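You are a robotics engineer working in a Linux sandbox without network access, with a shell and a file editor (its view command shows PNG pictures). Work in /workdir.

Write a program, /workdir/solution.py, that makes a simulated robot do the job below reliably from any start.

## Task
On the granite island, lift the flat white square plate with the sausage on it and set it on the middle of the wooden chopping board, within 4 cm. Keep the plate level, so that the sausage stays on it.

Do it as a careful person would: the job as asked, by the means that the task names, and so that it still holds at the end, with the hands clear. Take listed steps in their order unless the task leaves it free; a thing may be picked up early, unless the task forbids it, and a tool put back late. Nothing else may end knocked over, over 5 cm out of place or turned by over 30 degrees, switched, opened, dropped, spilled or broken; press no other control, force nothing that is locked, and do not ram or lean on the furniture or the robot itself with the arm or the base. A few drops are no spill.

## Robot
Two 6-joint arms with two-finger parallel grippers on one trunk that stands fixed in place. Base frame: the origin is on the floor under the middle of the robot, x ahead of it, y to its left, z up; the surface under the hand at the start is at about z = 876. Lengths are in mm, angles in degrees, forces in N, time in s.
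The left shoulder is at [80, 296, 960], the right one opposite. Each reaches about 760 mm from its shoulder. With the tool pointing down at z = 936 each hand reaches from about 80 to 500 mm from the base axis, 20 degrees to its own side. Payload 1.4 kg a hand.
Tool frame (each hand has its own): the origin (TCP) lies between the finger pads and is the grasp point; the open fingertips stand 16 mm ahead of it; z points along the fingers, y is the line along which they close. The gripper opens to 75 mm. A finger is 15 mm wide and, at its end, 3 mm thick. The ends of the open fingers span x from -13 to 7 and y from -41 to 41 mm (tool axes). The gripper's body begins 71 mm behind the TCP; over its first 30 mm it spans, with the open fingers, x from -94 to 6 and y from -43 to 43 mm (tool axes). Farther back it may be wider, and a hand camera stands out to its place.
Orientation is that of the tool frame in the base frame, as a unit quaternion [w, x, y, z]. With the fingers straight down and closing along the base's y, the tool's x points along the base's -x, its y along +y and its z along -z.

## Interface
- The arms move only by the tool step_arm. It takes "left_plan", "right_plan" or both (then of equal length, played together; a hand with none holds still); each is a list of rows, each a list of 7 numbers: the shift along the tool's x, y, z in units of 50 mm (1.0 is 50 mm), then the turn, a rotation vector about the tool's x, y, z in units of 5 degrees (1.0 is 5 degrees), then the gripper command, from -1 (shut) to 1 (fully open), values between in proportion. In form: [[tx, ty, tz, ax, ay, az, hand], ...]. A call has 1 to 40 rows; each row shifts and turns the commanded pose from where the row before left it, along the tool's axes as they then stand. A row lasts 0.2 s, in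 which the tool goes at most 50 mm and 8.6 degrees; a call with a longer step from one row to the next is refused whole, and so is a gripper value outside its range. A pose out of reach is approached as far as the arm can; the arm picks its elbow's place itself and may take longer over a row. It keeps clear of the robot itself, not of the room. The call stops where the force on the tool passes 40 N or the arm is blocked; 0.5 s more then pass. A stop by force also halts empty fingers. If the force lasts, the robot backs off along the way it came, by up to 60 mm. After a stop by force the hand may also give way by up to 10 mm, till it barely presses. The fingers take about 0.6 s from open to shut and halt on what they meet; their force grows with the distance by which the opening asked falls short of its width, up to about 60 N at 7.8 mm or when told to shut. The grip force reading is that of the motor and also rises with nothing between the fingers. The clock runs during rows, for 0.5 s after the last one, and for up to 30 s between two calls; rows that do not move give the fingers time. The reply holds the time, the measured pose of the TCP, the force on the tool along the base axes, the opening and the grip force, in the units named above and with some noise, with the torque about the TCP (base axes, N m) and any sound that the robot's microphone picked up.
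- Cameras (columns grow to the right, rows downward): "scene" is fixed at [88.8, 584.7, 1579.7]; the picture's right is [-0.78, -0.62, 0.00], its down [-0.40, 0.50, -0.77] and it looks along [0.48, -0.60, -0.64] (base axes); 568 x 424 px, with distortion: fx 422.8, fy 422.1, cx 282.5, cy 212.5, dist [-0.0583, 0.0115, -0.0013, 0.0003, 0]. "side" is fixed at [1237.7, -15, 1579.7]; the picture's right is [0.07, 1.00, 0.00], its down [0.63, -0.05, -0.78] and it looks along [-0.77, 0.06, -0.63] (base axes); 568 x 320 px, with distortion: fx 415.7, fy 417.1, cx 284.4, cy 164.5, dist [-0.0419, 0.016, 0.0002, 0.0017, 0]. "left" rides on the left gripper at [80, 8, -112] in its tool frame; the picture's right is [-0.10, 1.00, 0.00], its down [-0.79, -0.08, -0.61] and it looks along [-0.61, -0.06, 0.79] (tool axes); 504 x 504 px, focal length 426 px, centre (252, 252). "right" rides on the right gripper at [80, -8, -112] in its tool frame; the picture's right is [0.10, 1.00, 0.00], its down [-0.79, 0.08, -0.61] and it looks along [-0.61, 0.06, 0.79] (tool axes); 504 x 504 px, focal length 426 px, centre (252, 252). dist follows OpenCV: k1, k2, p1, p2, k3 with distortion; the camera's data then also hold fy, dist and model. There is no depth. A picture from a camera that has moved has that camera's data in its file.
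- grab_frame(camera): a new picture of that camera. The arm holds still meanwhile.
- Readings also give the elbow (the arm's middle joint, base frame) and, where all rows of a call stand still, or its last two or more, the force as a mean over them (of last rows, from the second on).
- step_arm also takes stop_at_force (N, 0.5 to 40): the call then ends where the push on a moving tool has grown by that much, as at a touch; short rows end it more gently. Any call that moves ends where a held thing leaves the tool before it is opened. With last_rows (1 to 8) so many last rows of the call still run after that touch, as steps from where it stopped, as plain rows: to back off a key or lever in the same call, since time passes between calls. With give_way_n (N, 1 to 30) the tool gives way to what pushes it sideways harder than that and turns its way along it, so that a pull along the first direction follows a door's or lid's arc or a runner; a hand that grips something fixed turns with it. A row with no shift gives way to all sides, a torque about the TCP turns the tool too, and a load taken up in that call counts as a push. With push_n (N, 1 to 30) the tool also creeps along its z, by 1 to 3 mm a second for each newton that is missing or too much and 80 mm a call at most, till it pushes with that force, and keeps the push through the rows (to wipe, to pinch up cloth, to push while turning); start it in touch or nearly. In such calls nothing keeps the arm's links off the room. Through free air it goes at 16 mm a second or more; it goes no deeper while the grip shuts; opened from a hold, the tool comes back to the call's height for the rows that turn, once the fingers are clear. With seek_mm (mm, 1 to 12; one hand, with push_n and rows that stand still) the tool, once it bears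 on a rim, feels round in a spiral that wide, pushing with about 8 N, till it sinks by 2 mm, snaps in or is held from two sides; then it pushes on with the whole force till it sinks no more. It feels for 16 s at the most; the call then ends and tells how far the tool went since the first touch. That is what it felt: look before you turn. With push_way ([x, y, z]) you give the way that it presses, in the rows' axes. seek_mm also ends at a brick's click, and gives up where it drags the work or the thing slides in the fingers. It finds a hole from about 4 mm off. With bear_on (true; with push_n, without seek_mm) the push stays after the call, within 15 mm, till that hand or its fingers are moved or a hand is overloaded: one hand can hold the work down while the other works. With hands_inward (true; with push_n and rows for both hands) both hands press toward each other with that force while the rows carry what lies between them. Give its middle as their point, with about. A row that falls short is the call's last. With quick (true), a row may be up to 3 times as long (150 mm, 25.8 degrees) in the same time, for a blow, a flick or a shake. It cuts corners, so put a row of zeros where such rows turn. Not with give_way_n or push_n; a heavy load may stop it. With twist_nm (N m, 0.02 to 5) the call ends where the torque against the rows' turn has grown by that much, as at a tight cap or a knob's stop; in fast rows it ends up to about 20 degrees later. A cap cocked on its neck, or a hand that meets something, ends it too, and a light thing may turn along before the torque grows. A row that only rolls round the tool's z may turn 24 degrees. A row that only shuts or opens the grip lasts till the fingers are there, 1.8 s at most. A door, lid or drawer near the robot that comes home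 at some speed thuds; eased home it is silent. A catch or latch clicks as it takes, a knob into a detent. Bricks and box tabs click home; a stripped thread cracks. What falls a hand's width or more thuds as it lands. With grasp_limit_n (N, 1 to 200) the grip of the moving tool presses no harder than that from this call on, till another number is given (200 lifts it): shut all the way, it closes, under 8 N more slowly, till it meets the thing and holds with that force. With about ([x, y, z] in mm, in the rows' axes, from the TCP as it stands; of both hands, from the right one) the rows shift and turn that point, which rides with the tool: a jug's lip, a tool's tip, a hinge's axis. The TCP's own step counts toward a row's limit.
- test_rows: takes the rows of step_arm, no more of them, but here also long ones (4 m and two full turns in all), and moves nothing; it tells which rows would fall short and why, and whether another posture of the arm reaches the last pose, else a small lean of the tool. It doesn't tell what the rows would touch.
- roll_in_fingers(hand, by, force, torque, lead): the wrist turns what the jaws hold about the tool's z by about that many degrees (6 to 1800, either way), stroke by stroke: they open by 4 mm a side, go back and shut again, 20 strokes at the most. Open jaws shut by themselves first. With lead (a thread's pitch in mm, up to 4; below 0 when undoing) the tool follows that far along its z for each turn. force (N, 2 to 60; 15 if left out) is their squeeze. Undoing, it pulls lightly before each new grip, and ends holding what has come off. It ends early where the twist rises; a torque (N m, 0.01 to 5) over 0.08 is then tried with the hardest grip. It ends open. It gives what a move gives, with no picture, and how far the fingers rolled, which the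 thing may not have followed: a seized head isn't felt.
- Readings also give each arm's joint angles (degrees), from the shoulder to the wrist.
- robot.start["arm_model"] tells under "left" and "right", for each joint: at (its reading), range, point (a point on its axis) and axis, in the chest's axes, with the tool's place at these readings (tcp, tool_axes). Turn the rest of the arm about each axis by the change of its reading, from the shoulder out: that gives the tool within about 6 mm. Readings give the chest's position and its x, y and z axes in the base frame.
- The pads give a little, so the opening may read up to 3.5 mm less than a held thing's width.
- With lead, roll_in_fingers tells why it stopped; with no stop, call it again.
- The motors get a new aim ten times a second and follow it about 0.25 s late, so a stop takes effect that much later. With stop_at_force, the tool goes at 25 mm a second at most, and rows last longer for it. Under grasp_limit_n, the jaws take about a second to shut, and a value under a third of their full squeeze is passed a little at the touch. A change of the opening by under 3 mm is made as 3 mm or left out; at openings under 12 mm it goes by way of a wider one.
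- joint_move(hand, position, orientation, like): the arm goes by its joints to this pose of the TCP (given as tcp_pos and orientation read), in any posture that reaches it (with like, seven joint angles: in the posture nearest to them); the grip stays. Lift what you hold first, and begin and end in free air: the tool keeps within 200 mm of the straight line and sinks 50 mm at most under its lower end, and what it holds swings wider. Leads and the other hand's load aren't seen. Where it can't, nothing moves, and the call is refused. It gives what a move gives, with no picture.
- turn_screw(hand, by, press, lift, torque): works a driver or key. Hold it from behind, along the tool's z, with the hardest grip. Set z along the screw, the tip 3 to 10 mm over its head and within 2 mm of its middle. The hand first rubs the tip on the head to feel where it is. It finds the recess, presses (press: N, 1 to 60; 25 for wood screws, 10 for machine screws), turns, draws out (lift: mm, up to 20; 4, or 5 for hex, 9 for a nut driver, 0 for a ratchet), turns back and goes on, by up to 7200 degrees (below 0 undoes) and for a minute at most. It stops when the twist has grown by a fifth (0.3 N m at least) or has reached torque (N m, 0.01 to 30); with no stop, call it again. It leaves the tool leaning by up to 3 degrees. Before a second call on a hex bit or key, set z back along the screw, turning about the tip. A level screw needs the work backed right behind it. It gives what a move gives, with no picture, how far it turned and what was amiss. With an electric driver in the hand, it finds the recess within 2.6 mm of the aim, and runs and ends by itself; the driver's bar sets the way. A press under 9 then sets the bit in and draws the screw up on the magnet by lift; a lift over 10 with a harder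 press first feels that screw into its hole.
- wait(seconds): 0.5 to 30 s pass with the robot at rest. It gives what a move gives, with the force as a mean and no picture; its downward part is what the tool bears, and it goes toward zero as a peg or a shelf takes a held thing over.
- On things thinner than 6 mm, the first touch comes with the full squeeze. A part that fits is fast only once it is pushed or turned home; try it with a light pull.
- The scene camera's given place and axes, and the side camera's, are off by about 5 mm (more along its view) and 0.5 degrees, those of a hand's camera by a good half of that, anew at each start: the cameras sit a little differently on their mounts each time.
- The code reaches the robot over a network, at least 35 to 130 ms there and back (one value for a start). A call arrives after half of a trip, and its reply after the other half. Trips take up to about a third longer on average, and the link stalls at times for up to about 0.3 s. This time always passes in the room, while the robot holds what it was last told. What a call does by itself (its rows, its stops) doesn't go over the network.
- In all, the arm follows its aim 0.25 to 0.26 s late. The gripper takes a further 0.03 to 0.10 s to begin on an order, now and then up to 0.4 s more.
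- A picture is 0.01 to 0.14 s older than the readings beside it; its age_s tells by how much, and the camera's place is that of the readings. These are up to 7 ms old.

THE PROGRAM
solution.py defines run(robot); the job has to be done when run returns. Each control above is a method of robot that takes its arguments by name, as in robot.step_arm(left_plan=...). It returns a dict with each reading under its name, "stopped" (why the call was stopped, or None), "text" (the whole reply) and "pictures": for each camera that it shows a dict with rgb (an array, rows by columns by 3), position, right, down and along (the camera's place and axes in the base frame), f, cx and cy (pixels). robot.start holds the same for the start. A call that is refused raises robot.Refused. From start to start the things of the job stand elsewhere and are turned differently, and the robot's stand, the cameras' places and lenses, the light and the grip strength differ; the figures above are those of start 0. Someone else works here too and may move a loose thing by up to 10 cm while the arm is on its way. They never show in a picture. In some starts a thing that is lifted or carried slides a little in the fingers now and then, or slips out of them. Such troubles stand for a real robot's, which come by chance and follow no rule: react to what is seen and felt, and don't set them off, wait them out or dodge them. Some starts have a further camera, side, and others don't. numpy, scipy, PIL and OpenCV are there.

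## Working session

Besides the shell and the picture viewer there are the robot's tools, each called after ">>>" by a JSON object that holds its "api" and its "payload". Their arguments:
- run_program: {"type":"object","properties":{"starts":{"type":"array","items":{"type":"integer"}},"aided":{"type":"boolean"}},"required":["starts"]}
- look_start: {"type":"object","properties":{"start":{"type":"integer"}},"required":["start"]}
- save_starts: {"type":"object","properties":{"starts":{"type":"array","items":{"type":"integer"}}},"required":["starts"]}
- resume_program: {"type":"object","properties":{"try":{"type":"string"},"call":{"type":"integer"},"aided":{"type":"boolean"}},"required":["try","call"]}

Start 0 reads:
time: 0.0
left_tcp_pos: [296.2, 246.8, 889.3]
left_orientation: [-0.005, 0.0, 1.0, 0.004]
left_ft_force: [-0.9, 0.1, -0.3]
left_moment: [-0.01, 0.01, -0.02]
left_finger_gap: 75.0
left_grasp_force: 0.1
left_joint angles: [11.0, 7.3, 0.0, 118.1, 55.3, 90.4, 11.0]
left_elbow: [113.0, 290.0, 1222.1]
right_tcp_pos: [395.4, -297.7, 884.0]
right_orientation: [-0.004, -0.004, 1.0, 0.004]
right_ft_force: [0.2, 0.5, 0.9]
right_moment: [0.0, 0.01, 0.02]
right_finger_gap: 75.0
right_grasp_force: 0.0
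right_joint angles: [0.3, 26.8, 0.0, 93.4, 60.2, 89.6, -0.3]
right_elbow: [199.1, -299.1, 1196.0]
chest position: [-0.1, 0.0, 959.8]
chest axes: [[1.0, 0.0, 0.0], [0.0, 1.0, 0.0], [0.0, 0.0, 1.0]]
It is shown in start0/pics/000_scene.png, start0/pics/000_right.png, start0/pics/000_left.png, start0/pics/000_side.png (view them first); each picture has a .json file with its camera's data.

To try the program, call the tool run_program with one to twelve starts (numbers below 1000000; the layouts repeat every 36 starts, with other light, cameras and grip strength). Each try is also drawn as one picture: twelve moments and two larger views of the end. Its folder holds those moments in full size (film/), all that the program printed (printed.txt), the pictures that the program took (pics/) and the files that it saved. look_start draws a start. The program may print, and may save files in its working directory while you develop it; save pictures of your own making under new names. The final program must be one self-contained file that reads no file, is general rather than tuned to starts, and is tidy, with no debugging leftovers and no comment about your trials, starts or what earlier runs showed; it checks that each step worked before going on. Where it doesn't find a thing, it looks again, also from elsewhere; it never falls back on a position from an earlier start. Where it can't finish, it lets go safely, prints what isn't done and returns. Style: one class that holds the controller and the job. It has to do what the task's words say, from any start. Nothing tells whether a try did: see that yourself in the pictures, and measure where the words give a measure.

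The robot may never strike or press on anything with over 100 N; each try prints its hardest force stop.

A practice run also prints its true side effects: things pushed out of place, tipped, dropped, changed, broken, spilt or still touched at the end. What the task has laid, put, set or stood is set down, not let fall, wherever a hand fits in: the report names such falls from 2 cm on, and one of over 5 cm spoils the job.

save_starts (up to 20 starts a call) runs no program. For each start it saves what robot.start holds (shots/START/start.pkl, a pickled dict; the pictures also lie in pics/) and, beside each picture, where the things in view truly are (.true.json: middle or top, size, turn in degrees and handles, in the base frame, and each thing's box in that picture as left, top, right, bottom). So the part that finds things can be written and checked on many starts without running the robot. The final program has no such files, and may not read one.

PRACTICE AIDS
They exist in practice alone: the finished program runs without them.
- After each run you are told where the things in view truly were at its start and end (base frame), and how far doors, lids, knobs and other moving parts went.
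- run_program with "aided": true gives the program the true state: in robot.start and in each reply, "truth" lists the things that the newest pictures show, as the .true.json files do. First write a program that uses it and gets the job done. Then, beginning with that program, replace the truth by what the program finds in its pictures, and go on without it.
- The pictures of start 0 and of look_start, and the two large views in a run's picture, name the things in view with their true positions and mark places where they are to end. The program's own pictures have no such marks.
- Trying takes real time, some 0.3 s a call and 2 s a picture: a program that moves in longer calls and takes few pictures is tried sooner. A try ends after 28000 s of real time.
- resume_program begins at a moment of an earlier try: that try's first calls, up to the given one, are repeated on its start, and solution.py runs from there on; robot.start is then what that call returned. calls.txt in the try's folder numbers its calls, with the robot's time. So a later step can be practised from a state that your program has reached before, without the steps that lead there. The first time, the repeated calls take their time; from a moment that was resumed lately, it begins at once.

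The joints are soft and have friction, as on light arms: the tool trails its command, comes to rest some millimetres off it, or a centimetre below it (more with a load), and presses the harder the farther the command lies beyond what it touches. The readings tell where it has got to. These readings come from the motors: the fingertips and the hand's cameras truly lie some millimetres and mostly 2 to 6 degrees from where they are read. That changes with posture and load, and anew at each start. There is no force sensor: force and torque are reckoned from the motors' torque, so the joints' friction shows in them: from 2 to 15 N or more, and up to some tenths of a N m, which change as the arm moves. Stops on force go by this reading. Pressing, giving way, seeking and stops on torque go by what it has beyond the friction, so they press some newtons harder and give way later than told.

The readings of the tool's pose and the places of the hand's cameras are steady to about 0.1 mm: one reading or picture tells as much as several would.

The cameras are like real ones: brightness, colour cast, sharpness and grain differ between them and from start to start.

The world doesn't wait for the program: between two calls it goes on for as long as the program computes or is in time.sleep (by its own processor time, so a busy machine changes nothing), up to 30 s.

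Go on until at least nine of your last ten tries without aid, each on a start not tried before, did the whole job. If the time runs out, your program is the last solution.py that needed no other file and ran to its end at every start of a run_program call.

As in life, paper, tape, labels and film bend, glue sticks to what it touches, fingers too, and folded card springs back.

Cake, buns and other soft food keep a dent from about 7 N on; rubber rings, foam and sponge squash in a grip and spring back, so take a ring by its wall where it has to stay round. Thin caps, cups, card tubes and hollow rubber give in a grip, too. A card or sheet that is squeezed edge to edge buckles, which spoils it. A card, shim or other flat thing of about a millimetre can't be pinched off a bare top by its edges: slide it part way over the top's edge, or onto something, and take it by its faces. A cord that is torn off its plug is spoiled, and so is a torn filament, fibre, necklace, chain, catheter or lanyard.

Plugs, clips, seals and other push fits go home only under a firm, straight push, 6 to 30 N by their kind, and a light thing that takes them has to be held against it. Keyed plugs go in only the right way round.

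```bash
cd /workdir; ls -laR . | head -50; cat start0/pics/*.json; nproc; python3 --version
```

```text
.:
total 16
drwxr-xr-x  4 agent agent 4096 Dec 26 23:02 .
drwxr-xr-x 22 root  root  4096 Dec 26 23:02 ..
drwxr-xr-x  2 agent agent 4096 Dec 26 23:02 pics
drwxr-xr-x  3 agent agent 4096 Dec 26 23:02 start0

./pics:
total 8
drwxr-xr-x 2 agent agent 4096 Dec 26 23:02 .
drwxr-xr-x 4 agent agent 4096 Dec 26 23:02 ..

./start0:
total 12
drwxr-xr-x 3 agent agent 4096 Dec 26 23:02 .
drwxr-xr-x 4 agent agent 4096 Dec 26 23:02 ..
drwxr-xr-x 2 agent agent 4096 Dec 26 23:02 pics

./start0/pics:
total 1280
drwxr-xr-x 2 agent agent   4096 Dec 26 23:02 .
drwxr-xr-x 3 agent agent   4096 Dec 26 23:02 ..
-rw-r--r-- 1 agent agent    197 Jan  1  1970 000_left.json
-rw-r--r-- 1 agent agent 244213 Jan  1  1970 000_left.png
-rw-r--r-- 1 agent agent    194 Jan  1  1970 000_right.json
-rw-r--r-- 1 agent agent 347308 Jan  1  1970 000_right.png
-rw-r--r-- 1 agent agent    274 Jan  1  1970 000_scene.json
-rw-r--r-- 1 agent agent 398447 Jan  1  1970 000_scene.png
-rw-r--r-- 1 agent agent    272 Jan  1  1970 000_side.json
-rw-r--r-- 1 agent agent 289247 Jan  1  1970 000_side.png
{"position": [217.0, 253.4, 1001.2], "right": [0.0962, 0.9953, 0.0078], "down": [0.7932, -0.0814, 0.6036], "along": [0.6014, -0.0518, -0.7973], "f": 426.4, "cx": 252.0, "cy": 252.0, "age_s": 0.023}{"position": [315.8, -305.9, 995.4], "right": [-0.1077, 0.9942, 0.0067], "down": [0.79, 0.0816, 0.6076], "along": [0.6036, 0.0707, -0.7942], "f": 426.4, "cx": 252.0, "cy": 252.0, "age_s": 0.026}{"position": [88.8, 584.7, 1579.7], "right": [-0.783, -0.6221, 0.0], "down": [-0.3983, 0.5014, -0.7681], "along": [0.4778, -0.6014, -0.6403], "f": 422.8, "cx": 282.5, "cy": 212.5, "fy": 422.1, "dist": [-0.0583, 0.0115, -0.0013, 0.0003, 0],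 "model": "radial", "age_s": 0.032}{"position": [1237.7, -15.0, 1579.7], "right": [0.0749, 0.9972, 0.0], "down": [0.628, -0.0472, -0.7768], "along": [-0.7746, 0.0582, -0.6298], "f": 415.7, "cx": 284.4, "cy": 164.5, "fy": 417.1, "dist": [-0.0419, 0.016, 0.0002, 0.0017, 0], "model": "radial", "age_s": 0.041}2
Python 3.13.15
```

View /workdir/start0/pics/000_scene.png

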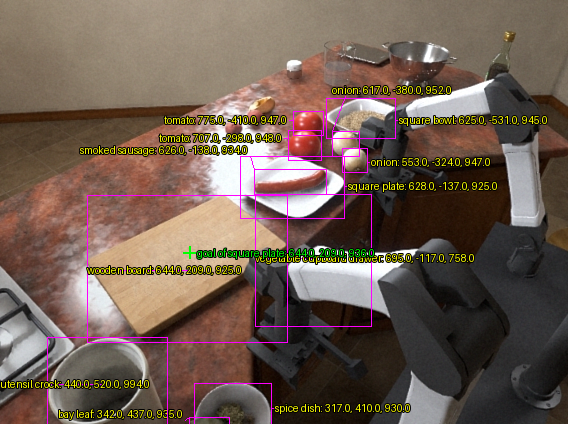

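View /workdir/start0/pics/000_right.png

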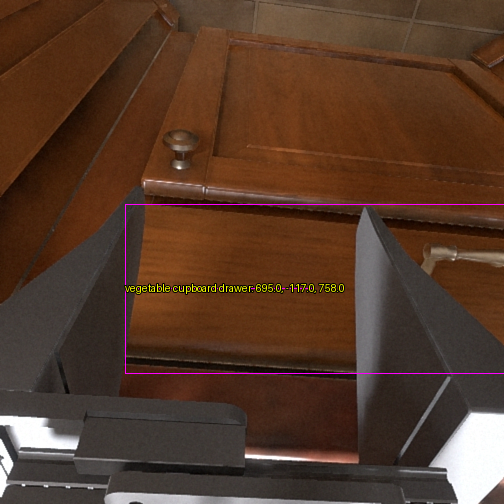

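View /workdir/start0/pics/000_left.png

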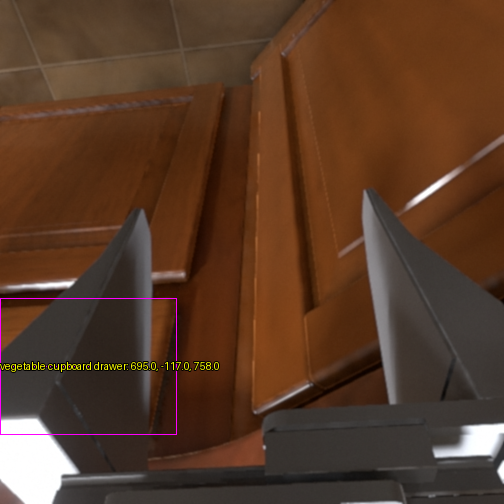

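View /workdir/start0/pics/000_side.png

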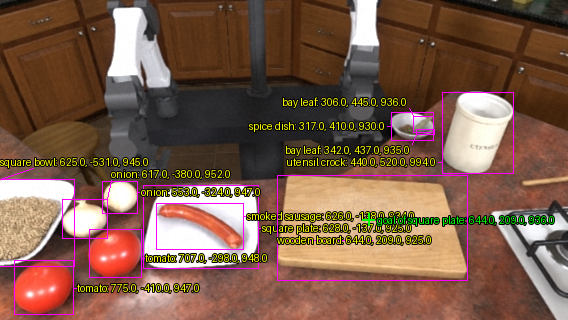

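>>> {"api": "save_starts", "payload": {"starts": [0,1,2,3,4,5,6,7,8,9,10,11,12,13,14,15,16,17,18,19]}}

```text
shots/0: start.pkl, pics/000_scene.true.json, pics/000_right.true.json, pics/000_left.true.json, pics/000_side.true.json
shots/1: start.pkl, pics/000_scene.true.json, pics/000_right.true.json, pics/000_left.true.json, pics/000_side.true.json
shots/2: start.pkl, pics/000_scene.true.json, pics/000_right.true.json, pics/000_left.true.json, pics/000_side.true.json
shots/3: start.pkl, pics/000_scene.true.json, pics/000_right.true.json, pics/000_left.true.json, pics/000_side.true.json
shots/4: start.pkl, pics/000_scene.true.json, pics/000_right.true.json, pics/000_left.true.json, pics/000_side.true.json
shots/5: start.pkl, pics/000_scene.true.json, pics/000_right.true.json, pics/000_left.true.json, pics/000_side.true.json
shots/6: start.pkl, pics/000_scene.true.json, pics/000_right.true.json, pics/000_left.true.json, pics/000_side.true.json
shots/7: start.pkl, pics/000_scene.true.json, pics/000_right.true.json, pics/000_left.true.json, pics/000_side.true.json
shots/8: start.pkl, pics/000_scene.true.json, pics/000_right.true.json, pics/000_left.true.json, pics/000_side.true.json
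shots/9: start.pkl, pics/000_scene.true.json, pics/000_right.true.json, pics/000_left.true.json, pics/000_side.true.json
shots/10: start.pkl, pics/000_scene.true.json, pics/000_right.true.json, pics/000_left.true.json, pics/000_side.true.json
shots/11: start.pkl, pics/000_scene.true.json, pics/000_right.true.json, pics/000_left.true.json, pics/000_side.true.json
shots/12: start.pkl, pics/000_scene.true.json, pics/000_right.true.json, pics/000_left.true.json, pics/000_side.true.json
shots/13: start.pkl, pics/000_scene.true.json, pics/000_right.true.json, pics/000_left.true.json, pics/000_side.true.json
shots/14: start.pkl, pics/000_scene.true.json, pics/000_right.true.json, pics/000_left.true.json, pics/000_side.true.json
shots/15: start.pkl, pics/000_scene.true.json, pics/000_right.true.json, pics/000_left.true.json, pics/000_side.true.json
shots/16: start.pkl, pics/000_scene.true.json, pics/000_right.true.json, pics/000_left.true.json, pics/000_side.true.json
shots/17: start.pkl, pics/000_scene.true.json, pics/000_right.true.json, pics/000_left.true.json, pics/000_side.true.json
shots/18: start.pkl, pics/000_scene.true.json, pics/000_right.true.json, pics/000_left.true.json, pics/000_side.true.json
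shots/19: start.pkl, pics/000_scene.true.json, pics/000_right.true.json, pics/000_left.true.json, pics/000_side.true.json
```

```bash
cd /workdir; ls -R shots/0; cat shots/0/pics/000_scene.true.json; echo; python3 -c "
import pickle
s=pickle.load(open('shots/0/start.pkl','rb'))
for k,v in s.items():
    if k=='pictures':
        for c,p in v.items(): print(c,{a:(b if a!='rgb' else b.shape) for a,b in p.items()})
    else: print(k,':',v)
"
```

```text
shots/0:
pics
start.pkl

shots/0/pics:
000_left.json
000_left.png
000_left.true.json
000_right.json
000_right.png
000_right.true.json
000_scene.json
000_scene.png
000_scene.true.json
000_side.json
000_side.png
000_side.true.json
{"time_s": 0.0, "things": [{"name": "square plate", "centre": [628.0, -137.0, 925.0], "size": [227.0, 227.0, 22.0], "yaw": 90.0, "tilt": 0, "foot_top_z": [914.0, 936.0], "box": [240, 156, 344, 218]}, {"name": "board", "top": [644.0, 209.0, 936.0], "size": [331.0, 225.0], "yaw": 80.0}, {"name": "onion", "centre": [553.0, -324.0, 947.0], "size": [68.0, 68.0, 71.0], "yaw": 109.0, "tilt": 77, "foot_top_z": [902.0, 992.0], "box": [342, 148, 367, 172]}, {"name": "spice dish", "centre": [317.0, 410.0, 930.0], "size": [115.0, 115.0, 33.0], "yaw": 90.0, "tilt": 0, "foot_top_z": [914.0, 947.0], "box": [194, 383, 271, 430]}, {"name": "bay leaf", "centre": [342.0, 437.0, 935.0], "size": [66.0, 22.0, 3.0], "yaw": 48.0, "tilt": 33, "foot_top_z": [915.0, 955.0], "box": [189, 417, 229, 430]}, {"name": "bay leaf", "centre": [306.0, 445.0, 936.0], "size": [72.0, 24.0, 3.0], "yaw": 108.0, "tilt": 32, "foot_top_z": [916.0, 957.0]}, {"name": "onion", "centre": [617.0, -380.0, 952.0], "size": [84.0, 83.0, 73.0], "yaw": 89.0, "tilt": 30, "foot_top_z": [898.0, 1005.0], "box": [332, 131, 359, 156]}, {"name": "smoked sausage",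 "centre": [626.0, -138.0, 934.0], "corners": [[576.0, -216.0, 933.0], [598.0, -231.0, 937.0], [698.0, -73.0, 929.0], [684.0, -55.0, 930.0]], "top_z": 950.0, "box": [254, 169, 326, 194]}, {"name": "tomato", "centre": [707.0, -298.0, 948.0], "corners": [[666.0, -275.0, 949.0], [680.0, -337.0, 944.0], [748.0, -322.0, 946.0], [734.0, -259.0, 947.0]], "top_z": 984.0, "box": [288, 130, 321, 160]}, {"name": "utensil crock", "centre": [440.0, 520.0, 994.0], "size": [125.0, 122.0, 160.0], "yaw": 90.0, "tilt": 0, "foot_top_z": [914.0, 1074.0], "box": [47, 337, 167, 429]}, {"name": "square bowl", "centre": [625.0, -531.0, 945.0], "size": [231.0, 231.0, 61.0], "yaw": 84.0, "tilt": 0, "foot_top_z": [914.0, 975.0], "box": [326, 98, 395, 138]}, {"name": "wooden board", "centre": [644.0, 209.0, 925.0], "size": [360.0, 250.0, 22.0], "yaw": 80.0, "tilt": 0, "foot_top_z": [914.0, 936.0], "box": [87, 195, 287, 342]}, {"name": "vegetable cupboard drawer", "centre": [695.0, -117.0, 758.0], "handles": [[478.0, -117.0, 774.0]], "moves": "slides", "axis": [-1.0, 0.0, 0.0], "now": 0.0, "shut_open": [0.0, 370.0], "box": [255, 194, 371, 326]}, {"name": "tomato", "centre": [775.0, -410.0, 947.0], "corners": [[733.0, -391.0, 943.0], [753.0, -450.0, 948.0], [816.0, -432.0, 948.0], [798.0, -369.0, 948.0]], "top_z": 982.0, "box": [293, 111, 323, 135]}]}
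stopped : None
text : time: 0.0
left_tcp_pos: [296.2, 246.8, 889.3]
left_orientation: [-0.005, 0.0, 1.0, 0.004]
left_ft_force: [-0.9, 0.1, -0.3]
left_moment: [-0.01, 0.01, -0.02]
left_finger_gap: 75.0
left_grasp_force: 0.1
left_joint angles: [11.0, 7.3, 0.0, 118.1, 55.3, 90.4, 11.0]
left_elbow: [113.0, 290.0, 1222.1]
right_tcp_pos: [395.4, -297.7, 884.0]
right_orientation: [-0.004, -0.004, 1.0, 0.004]
right_ft_force: [0.2, 0.5, 0.9]
right_moment: [0.0, 0.01, 0.02]
right_finger_gap: 75.0
right_grasp_force: 0.0
right_joint angles: [0.3, 26.8, 0.0, 93.4, 60.2, 89.6, -0.3]
right_elbow: [199.1, -299.1, 1196.0]
chest position: [-0.1, 0.0, 959.8]
chest axes: [[1.0, 0.0, 0.0], [0.0, 1.0, 0.0], [0.0, 0.0, 1.0]]
time : 0.0
left_tcp_pos : [296.2, 246.8, 889.3]
left_orientation : [-0.005, 0.0, 1.0, 0.004]
left_ft_force : [-0.9, 0.1, -0.3]
left_moment : [-0.01, 0.01, -0.02]
left_finger_gap : 75.0
left_grasp_force : 0.1
left_joint angles : [11.0, 7.3, 0.0, 118.1, 55.3, 90.4, 11.0]
left_elbow : [113.0, 290.0, 1222.1]
right_tcp_pos : [395.4, -297.7, 884.0]
right_orientation : [-0.004, -0.004, 1.0, 0.004]
right_ft_force : [0.2, 0.5, 0.9]
right_moment : [0.0, 0.01, 0.02]
right_finger_gap : 75.0
right_grasp_force : 0.0
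right_joint angles : [0.3, 26.8, 0.0, 93.4, 60.2, 89.6, -0.3]
right_elbow : [199.1, -299.1, 1196.0]
chest position : [-0.1, 0.0, 959.8]
chest axes : [[1.0, 0.0, 0.0], [0.0, 1.0, 0.0], [0.0, 0.0, 1.0]]
scene {'position': array([  88.8,  584.7, 1579.7]), 'right': array([-0.783 , -0.6221,  0.    ]), 'down': array([-0.3983,  0.5014, -0.7681]), 'along': array([ 0.4778, -0.6014, -0.6403]), 'f': 422.8, 'cx': 282.5, 'cy': 212.5, 'fy': 422.1, 'dist': array([-0.0583,  0.0115, -0.0013,  0.0003,  0.    ]), 'model': 'radial', 'age_s': 0.032, 'rgb': (424, 568, 3)}
right {'position': array([ 315.8, -305.9,  995.4]), 'right': array([-0.1077,  0.9942,  0.0067]), 'down': array([0.79  , 0.0816, 0.6076]), 'along': array([ 0.6036,  0.0707, -0.7942]), 'f': 426.4, 'cx': 252.0, 'cy': 252.0, 'age_s': 0.026, 'rgb': (504, 504, 3)}
left {'position': array([ 217. ,  253.4, 1001.2]), 'right': array([0.0962, 0.9953, 0.0078]), 'down': array([ 0.7932, -0.0814,  0.6036]), 'along': array([ 0.6014, -0.0518, -0.7973]), 'f': 426.4, 'cx': 252.0, 'cy': 252.0, 'age_s': 0.023, 'rgb': (504, 504, 3)}
side {'position': array([1237.7,  -15. , 1579.7]), 'right': array([0.0749, 0.9972, 0.    ]), 'down': array([ 0.628 , -0.0472, -0.7768]), 'along': array([-0.7746,  0.0582, -0.6298]), 'f': 415.7, 'cx': 284.4, 'cy': 164.5, 'fy': 417.1, 'dist': array([-0.0419,  0.016 ,  0.0002,  0.0017,  0.    ]), 'model': 'radial', 'age_s': 0.041, 'rgb': (320, 568, 3)}
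arm_model : {'left': {'at': [10.98, 7.31, 0.0, 118.08, 55.33, 90.4, 10.99], 'range': [[-148.0, 173.0], [-88.0, 118.0], [0.0, 0.0], [2.0, 175.0], [-88.0, 88.0], [2.0, 178.0], [-118.0, 118.0]], 'point': [[60.0, 300.0, -40.9], [79.6, 296.2, 0.0], [79.6, 296.2, 0.0], [112.6, 289.8, 261.9], [342.8, 245.1, 168.9], [380.7, 237.8, 94.4], [341.5, 245.7, 59.6]], 'axis': [[0.0, 0.0, -1.0], [0.1904, 0.9817, 0.0], [0.0, 0.0, 0.0], [0.1904, 0.9817, 0.0], [0.1904, 0.9817, 0.0], [0.9816, -0.1904, -0.0126], [0.011, -0.0092, 0.9999]], 'slides': [False, False, False, False, False, False, False], 'tcp': [296.1, 246.8, -70.9], 'tool_axes': [[-0.9999, -0.0003, 0.011], [-0.0002, 1.0, 0.0092], [-0.011, 0.0092, -0.9999]]}, 'right': {'at': [0.27, 26.85, 0.0, 93.39, 60.2, 89.64, -0.27], 'range': [[-148.0, 173.0], [-88.0, 118.0], [0.0, 0.0], [2.0, 175.0], [-88.0, 88.0], [2.0, 178.0], [-118.0, 118.0]], 'point': [[60.0, -300.0, -40.9], [80.0, -299.9, 0.0], [80.0, -299.9, 0.0], [199.2, -299.3, 235.5], [441.1, -298.2, 164.0], [480.0, -298.0, 89.7], [440.3, -298.0, 54.7]], 'axis': [[0.0, 0.0, 1.0], [-0.0047, 1.0, 0.0], [0.0, 0.0, 0.0], [-0.0047, 1.0, 0.0], [-0.0047, 1.0, 0.0], [-1.0, -0.0047, 0.0076], [-0.0076, 0.0062, -1.0]], 'slides': [False, False, False, False, False, False, False], 'tcp': [395.3, -297.6, -76.0], 'tool_axes': [[-0.9999, -0.0094, 0.0076], [-0.0094, 0.9999, 0.0063], [-0.0076, 0.0062, -1.0]]}}
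```

>>> {"api": "save_starts", "payload": {"starts": [20,21,22,23,24,25,26,27,28,29,30,31,32,33,34,35,36,37,38,39]}}

```text
shots/20: start.pkl, pics/000_scene.true.json, pics/000_right.true.json, pics/000_left.true.json, pics/000_side.true.json
shots/21: start.pkl, pics/000_scene.true.json, pics/000_right.true.json, pics/000_left.true.json, pics/000_side.true.json
shots/22: start.pkl, pics/000_scene.true.json, pics/000_right.true.json, pics/000_left.true.json, pics/000_side.true.json
shots/23: start.pkl, pics/000_scene.true.json, pics/000_right.true.json, pics/000_left.true.json, pics/000_side.true.json
shots/24: start.pkl, pics/000_scene.true.json, pics/000_right.true.json, pics/000_left.true.json, pics/000_side.true.json
shots/25: start.pkl, pics/000_scene.true.json, pics/000_right.true.json, pics/000_left.true.json, pics/000_side.true.json
shots/26: start.pkl, pics/000_scene.true.json, pics/000_right.true.json, pics/000_left.true.json, pics/000_side.true.json
shots/27: start.pkl, pics/000_scene.true.json, pics/000_right.true.json, pics/000_left.true.json, pics/000_side.true.json
shots/28: start.pkl, pics/000_scene.true.json, pics/000_right.true.json, pics/000_left.true.json, pics/000_side.true.json
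shots/29: start.pkl, pics/000_scene.true.json, pics/000_right.true.json, pics/000_left.true.json, pics/000_side.true.json
shots/30: start.pkl, pics/000_scene.true.json, pics/000_right.true.json, pics/000_left.true.json, pics/000_side.true.json
shots/31: start.pkl, pics/000_scene.true.json, pics/000_right.true.json, pics/000_left.true.json, pics/000_side.true.json
shots/32: start.pkl, pics/000_scene.true.json, pics/000_right.true.json, pics/000_left.true.json, pics/000_side.true.json
shots/33: start.pkl, pics/000_scene.true.json, pics/000_right.true.json, pics/000_left.true.json, pics/000_side.true.json
shots/34: start.pkl, pics/000_scene.true.json, pics/000_right.true.json, pics/000_left.true.json, pics/000_side.true.json
shots/35: start.pkl, pics/000_scene.true.json, pics/000_right.true.json, pics/000_left.true.json, pics/000_side.true.json
shots/36: start.pkl, pics/000_scene.true.json, pics/000_right.true.json, pics/000_left.true.json, pics/000_side.true.json
shots/37: start.pkl, pics/000_scene.true.json, pics/000_right.true.json, pics/000_left.true.json, pics/000_side.true.json
shots/38: start.pkl, pics/000_scene.true.json, pics/000_right.true.json, pics/000_left.true.json, pics/000_side.true.json
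shots/39: start.pkl, pics/000_scene.true.json, pics/000_right.true.json, pics/000_left.true.json, pics/000_side.true.json
```

```bash
cd /workdir; cat > summ.py <<'E'
import pickle,json,glob,os,numpy as np
for i in sorted(int(x) for x in os.listdir('shots')):
    s=pickle.load(open(f'shots/{i}/start.pkl','rb'))
    th={}
    for f in glob.glob(f'shots/{i}/pics/*.true.json'):
        for t in json.load(open(f))['things']: th.setdefault(t['name'],t)
    p=th.get('square plate');b=th.get('wooden board');sa=th.get('smoked sausage')
    print(i,list(s['pictures']),'P',p['centre'],p['size'],p['yaw'],'B',b['centre'],b['size'],b['yaw'],'S',sa['centre'],'cam',s['pictures']['scene']['position'],s['pictures']['scene']['rgb'].shape[:2],s['left_tcp_pos'],s['right_tcp_pos'])
E
python3 summ.py
```

```text
0 ['scene', 'right', 'left', 'side'] P [628.0, -137.0, 925.0] [227.0, 227.0, 22.0] 90.0 B [644.0, 209.0, 925.0] [360.0, 250.0, 22.0] 80.0 S [626.0, -138.0, 934.0] cam [  88.8  584.7 1579.7] (424, 568) [296.2, 246.8, 889.3] [395.4, -297.7, 884.0]
1 ['scene', 'right', 'left', 'side'] P [528.0, 13.0, 925.0] [227.0, 227.0, 22.0] 90.0 B [590.0, 365.0, 925.0] [360.0, 250.0, 22.0] 126.0 S [526.0, 12.0, 934.0] cam [1309.3  483.8 1521.8] (424, 568) [302.7, 299.2, 885.7] [299.3, -244.5, 884.1]
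2 ['scene', 'right', 'left', 'side'] P [528.0, -37.0, 925.0] [227.0, 227.0, 22.0] 90.0 B [608.0, 313.0, 925.0] [360.0, 250.0, 22.0] 9.0 S [526.0, -38.0, 934.0] cam [1208.4  -85.7 1656.3] (424, 568) [299.2, 243.7, 884.9] [300.2, -244.0, 885.0]Traceback (most recent call last):
  File "/workdir/summ.py", line 8, in <module>
    print(i,list(s['pictures']),'P',p['centre'],p['size'],p['yaw'],'B',b['centre'],b['size'],b['yaw'],'S',sa['centre'],'cam',s['pictures']['scene']['position'],s['pictures']['scene']['rgb'].shape[:2],s['left_tcp_pos'],s['right_tcp_pos'])
                                                                       ~^^^^^^^^^^
TypeError: 'NoneType' object is not subscriptable
```

```bash
cd /workdir; cat > summ.py <<'E'
import pickle,json,glob,os,numpy as np
for i in sorted(int(x) for x in os.listdir('shots')):
    s=pickle.load(open(f'shots/{i}/start.pkl','rb'))
    th={}
    for f in glob.glob(f'shots/{i}/pics/*.true.json'):
        for t in json.load(open(f))['things']: th.setdefault(t['name'],t)
    p=th.get('square plate',{});b=th.get('wooden board',{});sa=th.get('smoked sausage',{})
    print(i,len(s['pictures']),'P',p.get('centre'),p.get('size'),p.get('yaw'),'B',b.get('centre'),b.get('size'),b.get('yaw'),'cam',s['pictures']['scene']['position'],s['pictures']['scene']['rgb'].shape[:2],s['left_tcp_pos'],s['right_tcp_pos'])
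E
python3 summ.py
cat > mont.py <<'E'
import sys,pickle,numpy as np,cv2
def mont(ims,cols,out,sz=None):
    h=max(i.shape[0] for i in ims);w=max(i.shape[1] for i in ims)
    rows=(len(ims)+cols-1)//cols
    M=np.zeros((rows*h,cols*w,3),np.uint8)
    for k,i in enumerate(ims): M[k//cols*h:k//cols*h+i.shape[0],k%cols*w:k%cols*w+i.shape[1]]=i
    if sz: M=cv2.resize(M,None,fx=sz,fy=sz,interpolation=cv2.INTER_AREA)
    cv2.imwrite(out,M[...,::-1])
if __name__=='__main__':
    cam=sys.argv[1];ims=[]
    for i in range(int(sys.argv[2]),int(sys.argv[3])):
        s=pickle.load(open(f'shots/{i}/start.pkl','rb'))
        if cam in s['pictures']:
            im=s['pictures'][cam]['rgb'].copy();cv2.putText(im,str(i),(5,25),0,1,(255,255,0),2);ims.append(im)
    mont(ims,3,sys.argv[4])
E
mkdir -p v; python3 mont.py scene 0 12 v/a.png; python3 mont.py scene 12 24 v/b.png; python3 mont.py scene 24 36 v/c.png
```

```text
0 4 P [628.0, -137.0, 925.0] [227.0, 227.0, 22.0] 90.0 B [644.0, 209.0, 925.0] [360.0, 250.0, 22.0] 80.0 cam [  88.8  584.7 1579.7] (424, 568) [296.2, 246.8, 889.3] [395.4, -297.7, 884.0]
1 4 P [528.0, 13.0, 925.0] [227.0, 227.0, 22.0] 90.0 B [590.0, 365.0, 925.0] [360.0, 250.0, 22.0] 126.0 cam [1309.3  483.8 1521.8] (424, 568) [302.7, 299.2, 885.7] [299.3, -244.5, 884.1]
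2 4 P [528.0, -37.0, 925.0] [227.0, 227.0, 22.0] 90.0 B [608.0, 313.0, 925.0] [360.0, 250.0, 22.0] 9.0 cam [1208.4  -85.7 1656.3] (424, 568) [299.2, 243.7, 884.9] [300.2, -244.0, 885.0]
3 4 P [528.0, -87.0, 925.0] [227.0, 227.0, 22.0] 90.0 B None None None cam [1228.4  256.5 1730.3] (424, 568) [238.0, 461.2, 1033.9] [305.7, -299.9, 884.5]
4 4 P [628.0, -137.0, 925.0] [227.0, 227.0, 22.0] 90.0 B None None None cam [ 999.1 -409.7 1771.1] (424, 568) [302.2, 247.1, 884.9] [399.4, -297.3, 884.7]
5 4 P [528.0, 13.0, 925.0] [227.0, 227.0, 22.0] 90.0 B [705.0, 396.0, 925.0] [360.0, 250.0, 22.0] 77.0 cam [1195.9  712.8 1592.5] (424, 568) [305.5, 297.8, 884.4] [299.1, -244.2, 884.4]
6 4 P [528.0, -87.0, 925.0] [227.0, 227.0, 22.0] 90.0 B None None None cam [1346.9 -173.4 1528. ] (424, 568) [237.2, 463.0, 1034.2] [307.6, -302.2, 884.7]
7 4 P [528.0, -37.0, 925.0] [227.0, 227.0, 22.0] 90.0 B [646.0, 316.0, 925.0] [360.0, 250.0, 22.0] 97.0 cam [1320.6  761.1 1842.8] (424, 568) [298.2, 244.9, 884.5] [296.2, -246.6, 884.2]
8 4 P [528.0, -37.0, 925.0] [227.0, 227.0, 22.0] 90.0 B None None None cam [1453.9  239.6 1543.1] (424, 568) [299.3, 246.0, 884.6] [298.6, -246.2, 884.1]
9 4 P [628.0, -137.0, 925.0] [227.0, 227.0, 22.0] 90.0 B [689.0, 204.0, 925.0] [360.0, 250.0, 22.0] -13.0 cam [ 176.3 -602.7 2034.7] (424, 568) [299.8, 243.5, 885.4] [394.1, -298.8, 884.8]
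10 4 P [528.0, 13.0, 925.0] [227.0, 227.0, 22.0] 90.0 B [618.0, 375.0, 925.0] [360.0, 250.0, 22.0] -49.0 cam [1578.4 -211.1 1797.8] (424, 568) [305.7, 300.4, 884.5] [300.0, -243.9, 884.3]
11 4 P [528.0, -37.0, 925.0] [227.0, 227.0, 22.0] 90.0 B [589.0, 228.0, 925.0] [360.0, 250.0, 22.0] -178.0 cam [1142.9  427.2 1532.4] (424, 568) [299.9, 246.2, 885.6] [299.9, -244.4, 884.8]
12 4 P [528.0, 13.0, 925.0] [227.0, 227.0, 22.0] 90.0 B [610.0, 332.0, 925.0] [360.0, 250.0, 22.0] 96.0 cam [ 969.3 -453.3 1617.3] (424, 568) [304.9, 300.0, 884.7] [299.4, -245.1, 884.3]
13 4 P [528.0, -37.0, 925.0] [227.0, 227.0, 22.0] 90.0 B [666.0, 285.0, 925.0] [360.0, 250.0, 22.0] -6.0 cam [ 225.   644.4 1706. ] (424, 568) [299.6, 244.2, 884.0] [298.8, -246.4, 884.0]
14 4 P [528.0, -37.0, 925.0] [227.0, 227.0, 22.0] 90.0 B [544.0, 321.0, 925.0] [360.0, 250.0, 22.0] 155.0 cam [1117.9  587.9 1517.9] (424, 568) [235.3, 461.6, 1034.3] [299.3, -246.3, 884.4]
15 4 P [528.0, -37.0, 925.0] [227.0, 227.0, 22.0] 90.0 B [591.0, 319.0, 925.0] [360.0, 250.0, 22.0] -93.0 cam [  36.7  712.7 2081.6] (424, 568) [298.8, 244.5, 884.9] [298.9, -244.2, 884.5]
16 4 P [528.0, -37.0, 925.0] [227.0, 227.0, 22.0] 90.0 B None None None cam [1303.8 -336.3 1559.5] (424, 568) [297.4, 246.3, 886.0] [299.0, -246.2, 884.4]
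17 4 P [528.0, -37.0, 925.0] [227.0, 227.0, 22.0] 90.0 B None None None cam [ 115.5  560.4 1813.4] (424, 568) [298.0, 244.4, 884.7] [301.0, -245.4, 884.6]
18 4 P [528.0, -87.0, 925.0] [227.0, 227.0, 22.0] 90.0 B None None None cam [  87.8  433.5 1821.4] (424, 568) [237.4, 460.0, 1033.2] [308.3, -300.0, 885.0]
19 4 P [528.0, -87.0, 925.0] [227.0, 227.0, 22.0] 90.0 B None None None cam [ 728.2  668.1 1847.8] (424, 568) [236.6, 462.9, 1034.4] [304.7, -298.4, 883.9]
20 4 P [528.0, -37.0, 925.0] [227.0, 227.0, 22.0] 90.0 B [698.0, 317.0, 925.0] [360.0, 250.0, 22.0] 61.0 cam [  49.5  518.4 1765.7] (424, 568) [301.6, 245.7, 885.2] [299.1, -246.1, 884.1]
21 4 P [528.0, 13.0, 925.0] [227.0, 227.0, 22.0] 90.0 B [668.0, 408.0, 925.0] [360.0, 250.0, 22.0] 92.0 cam [  40.4  825.8 2086.6] (424, 568) [305.9, 299.6, 884.4] [300.1, -243.7, 884.4]
22 4 P [528.0, -87.0, 925.0] [227.0, 227.0, 22.0] 90.0 B [587.0, 259.0, 925.0] [360.0, 250.0, 22.0] 124.0 cam [1137.5 -166.3 1691.6] (424, 568) [237.9, 462.0, 1035.3] [305.9, -302.3, 884.5]
23 4 P [628.0, -137.0, 925.0] [227.0, 227.0, 22.0] 90.0 B [663.0, 215.0, 925.0] [360.0, 250.0, 22.0] -70.0 cam [  33.8  521.4 1601.3] (424, 568) [299.8, 244.2, 886.2] [397.8, -300.3, 885.3]
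24 4 P [528.0, -37.0, 925.0] [227.0, 227.0, 22.0] 90.0 B [630.0, 314.0, 925.0] [360.0, 250.0, 22.0] 22.0 cam [ 764.3 -431.6 1793.2] (424, 568) [300.9, 247.2, 885.7] [297.5, -246.6, 884.4]
25 4 P [528.0, -37.0, 925.0] [227.0, 227.0, 22.0] 90.0 B [619.0, 345.0, 925.0] [360.0, 250.0, 22.0] -61.0 cam [1064.2  688.3 1652.1] (424, 568) [299.1, 244.4, 884.7] [300.4, -245.0, 884.4]
26 4 P [528.0, -37.0, 925.0] [227.0, 227.0, 22.0] 90.0 B [628.0, 326.0, 925.0] [360.0, 250.0, 22.0] 67.0 cam [  24.2  500.9 1766.8] (424, 568) [300.9, 244.7, 885.6] [300.0, -244.0, 884.7]
27 4 P [528.0, -37.0, 925.0] [227.0, 227.0, 22.0] 90.0 B [634.0, 351.0, 925.0] [360.0, 250.0, 22.0] -28.0 cam [1020.  -449.6 2137.3] (424, 568) [299.1, 246.7, 885.6] [298.5, -246.0, 884.1]
28 4 P [528.0, -37.0, 925.0] [227.0, 227.0, 22.0] 90.0 B [683.0, 341.0, 925.0] [360.0, 250.0, 22.0] 5.0 cam [  -6.2  749.8 2025.1] (424, 568) [299.2, 246.3, 884.4] [299.2, -246.1, 884.4]
29 4 P [528.0, 13.0, 925.0] [227.0, 227.0, 22.0] 90.0 B [550.0, 360.0, 925.0] [360.0, 250.0, 22.0] -130.0 cam [1171.1  255.8 1701. ] (424, 568) [236.9, 463.4, 1035.0] [300.4, -244.2, 884.6]
30 4 P [528.0, -37.0, 925.0] [227.0, 227.0, 22.0] 90.0 B [707.0, 371.0, 925.0] [360.0, 250.0, 22.0] 11.0 cam [ 187.7 -526.6 2132.5] (424, 568) [299.6, 243.9, 885.3] [301.2, -245.3, 884.8]
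31 4 P [628.0, -137.0, 925.0] [227.0, 227.0, 22.0] 90.0 B [684.0, 207.0, 925.0] [360.0, 250.0, 22.0] -107.0 cam [ 157.3 -411.2 1694.9] (424, 568) [299.7, 243.7, 885.6] [398.2, -296.3, 884.8]
32 4 P [528.0, -37.0, 925.0] [227.0, 227.0, 22.0] 90.0 B None None None cam [1330.2  391.5 1653.8] (424, 568) [298.8, 244.1, 884.5] [299.1, -245.9, 884.2]
33 4 P [528.0, -37.0, 925.0] [227.0, 227.0, 22.0] 90.0 B [695.0, 325.0, 925.0] [360.0, 250.0, 22.0] -67.0 cam [ -11.1  507.7 1730.9] (424, 568) [300.2, 243.9, 885.5] [299.9, -246.0, 884.5]
34 4 P [528.0, -37.0, 925.0] [227.0, 227.0, 22.0] 90.0 B [686.0, 287.0, 925.0] [360.0, 250.0, 22.0] 163.0 cam [1625.6 -209.8 1743.5] (424, 568) [299.4, 246.2, 885.4] [300.5, -246.0, 884.6]
35 4 P [528.0, -87.0, 925.0] [227.0, 227.0, 22.0] 90.0 B None None None cam [1128.3  609.3 1627.4] (424, 568) [238.4, 462.1, 1034.0] [306.4, -300.5, 884.6]
36 4 P [628.0, -137.0, 925.0] [227.0, 227.0, 22.0] 90.0 B [644.0, 209.0, 925.0] [360.0, 250.0, 22.0] 80.0 cam [ 976.4 -391.7 1677.1] (424, 568) [295.9, 244.7, 889.3] [395.4, -297.6, 884.1]
37 4 P [528.0, 13.0, 925.0] [227.0, 227.0, 22.0] 90.0 B [590.0, 365.0, 925.0] [360.0, 250.0, 22.0] 126.0 cam [ 145.9  603.7 1820.3] (424, 568) [305.2, 302.0, 886.2] [299.0, -244.4, 884.1]
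38 4 P [528.0, -37.0, 925.0] [227.0, 227.0, 22.0] 90.0 B [608.0, 313.0, 925.0] [360.0, 250.0, 22.0] 9.0 cam [ 135.5  576.5 1735.7] (424, 568) [299.3, 243.9, 884.7] [300.7, -245.8, 884.6]
39 4 P [528.0, -87.0, 925.0] [227.0, 227.0, 22.0] 90.0 B None None None cam [1298.6 -228.3 1589.2] (424, 568) [236.6, 463.5, 1034.1] [306.2, -299.9, 884.2]
```

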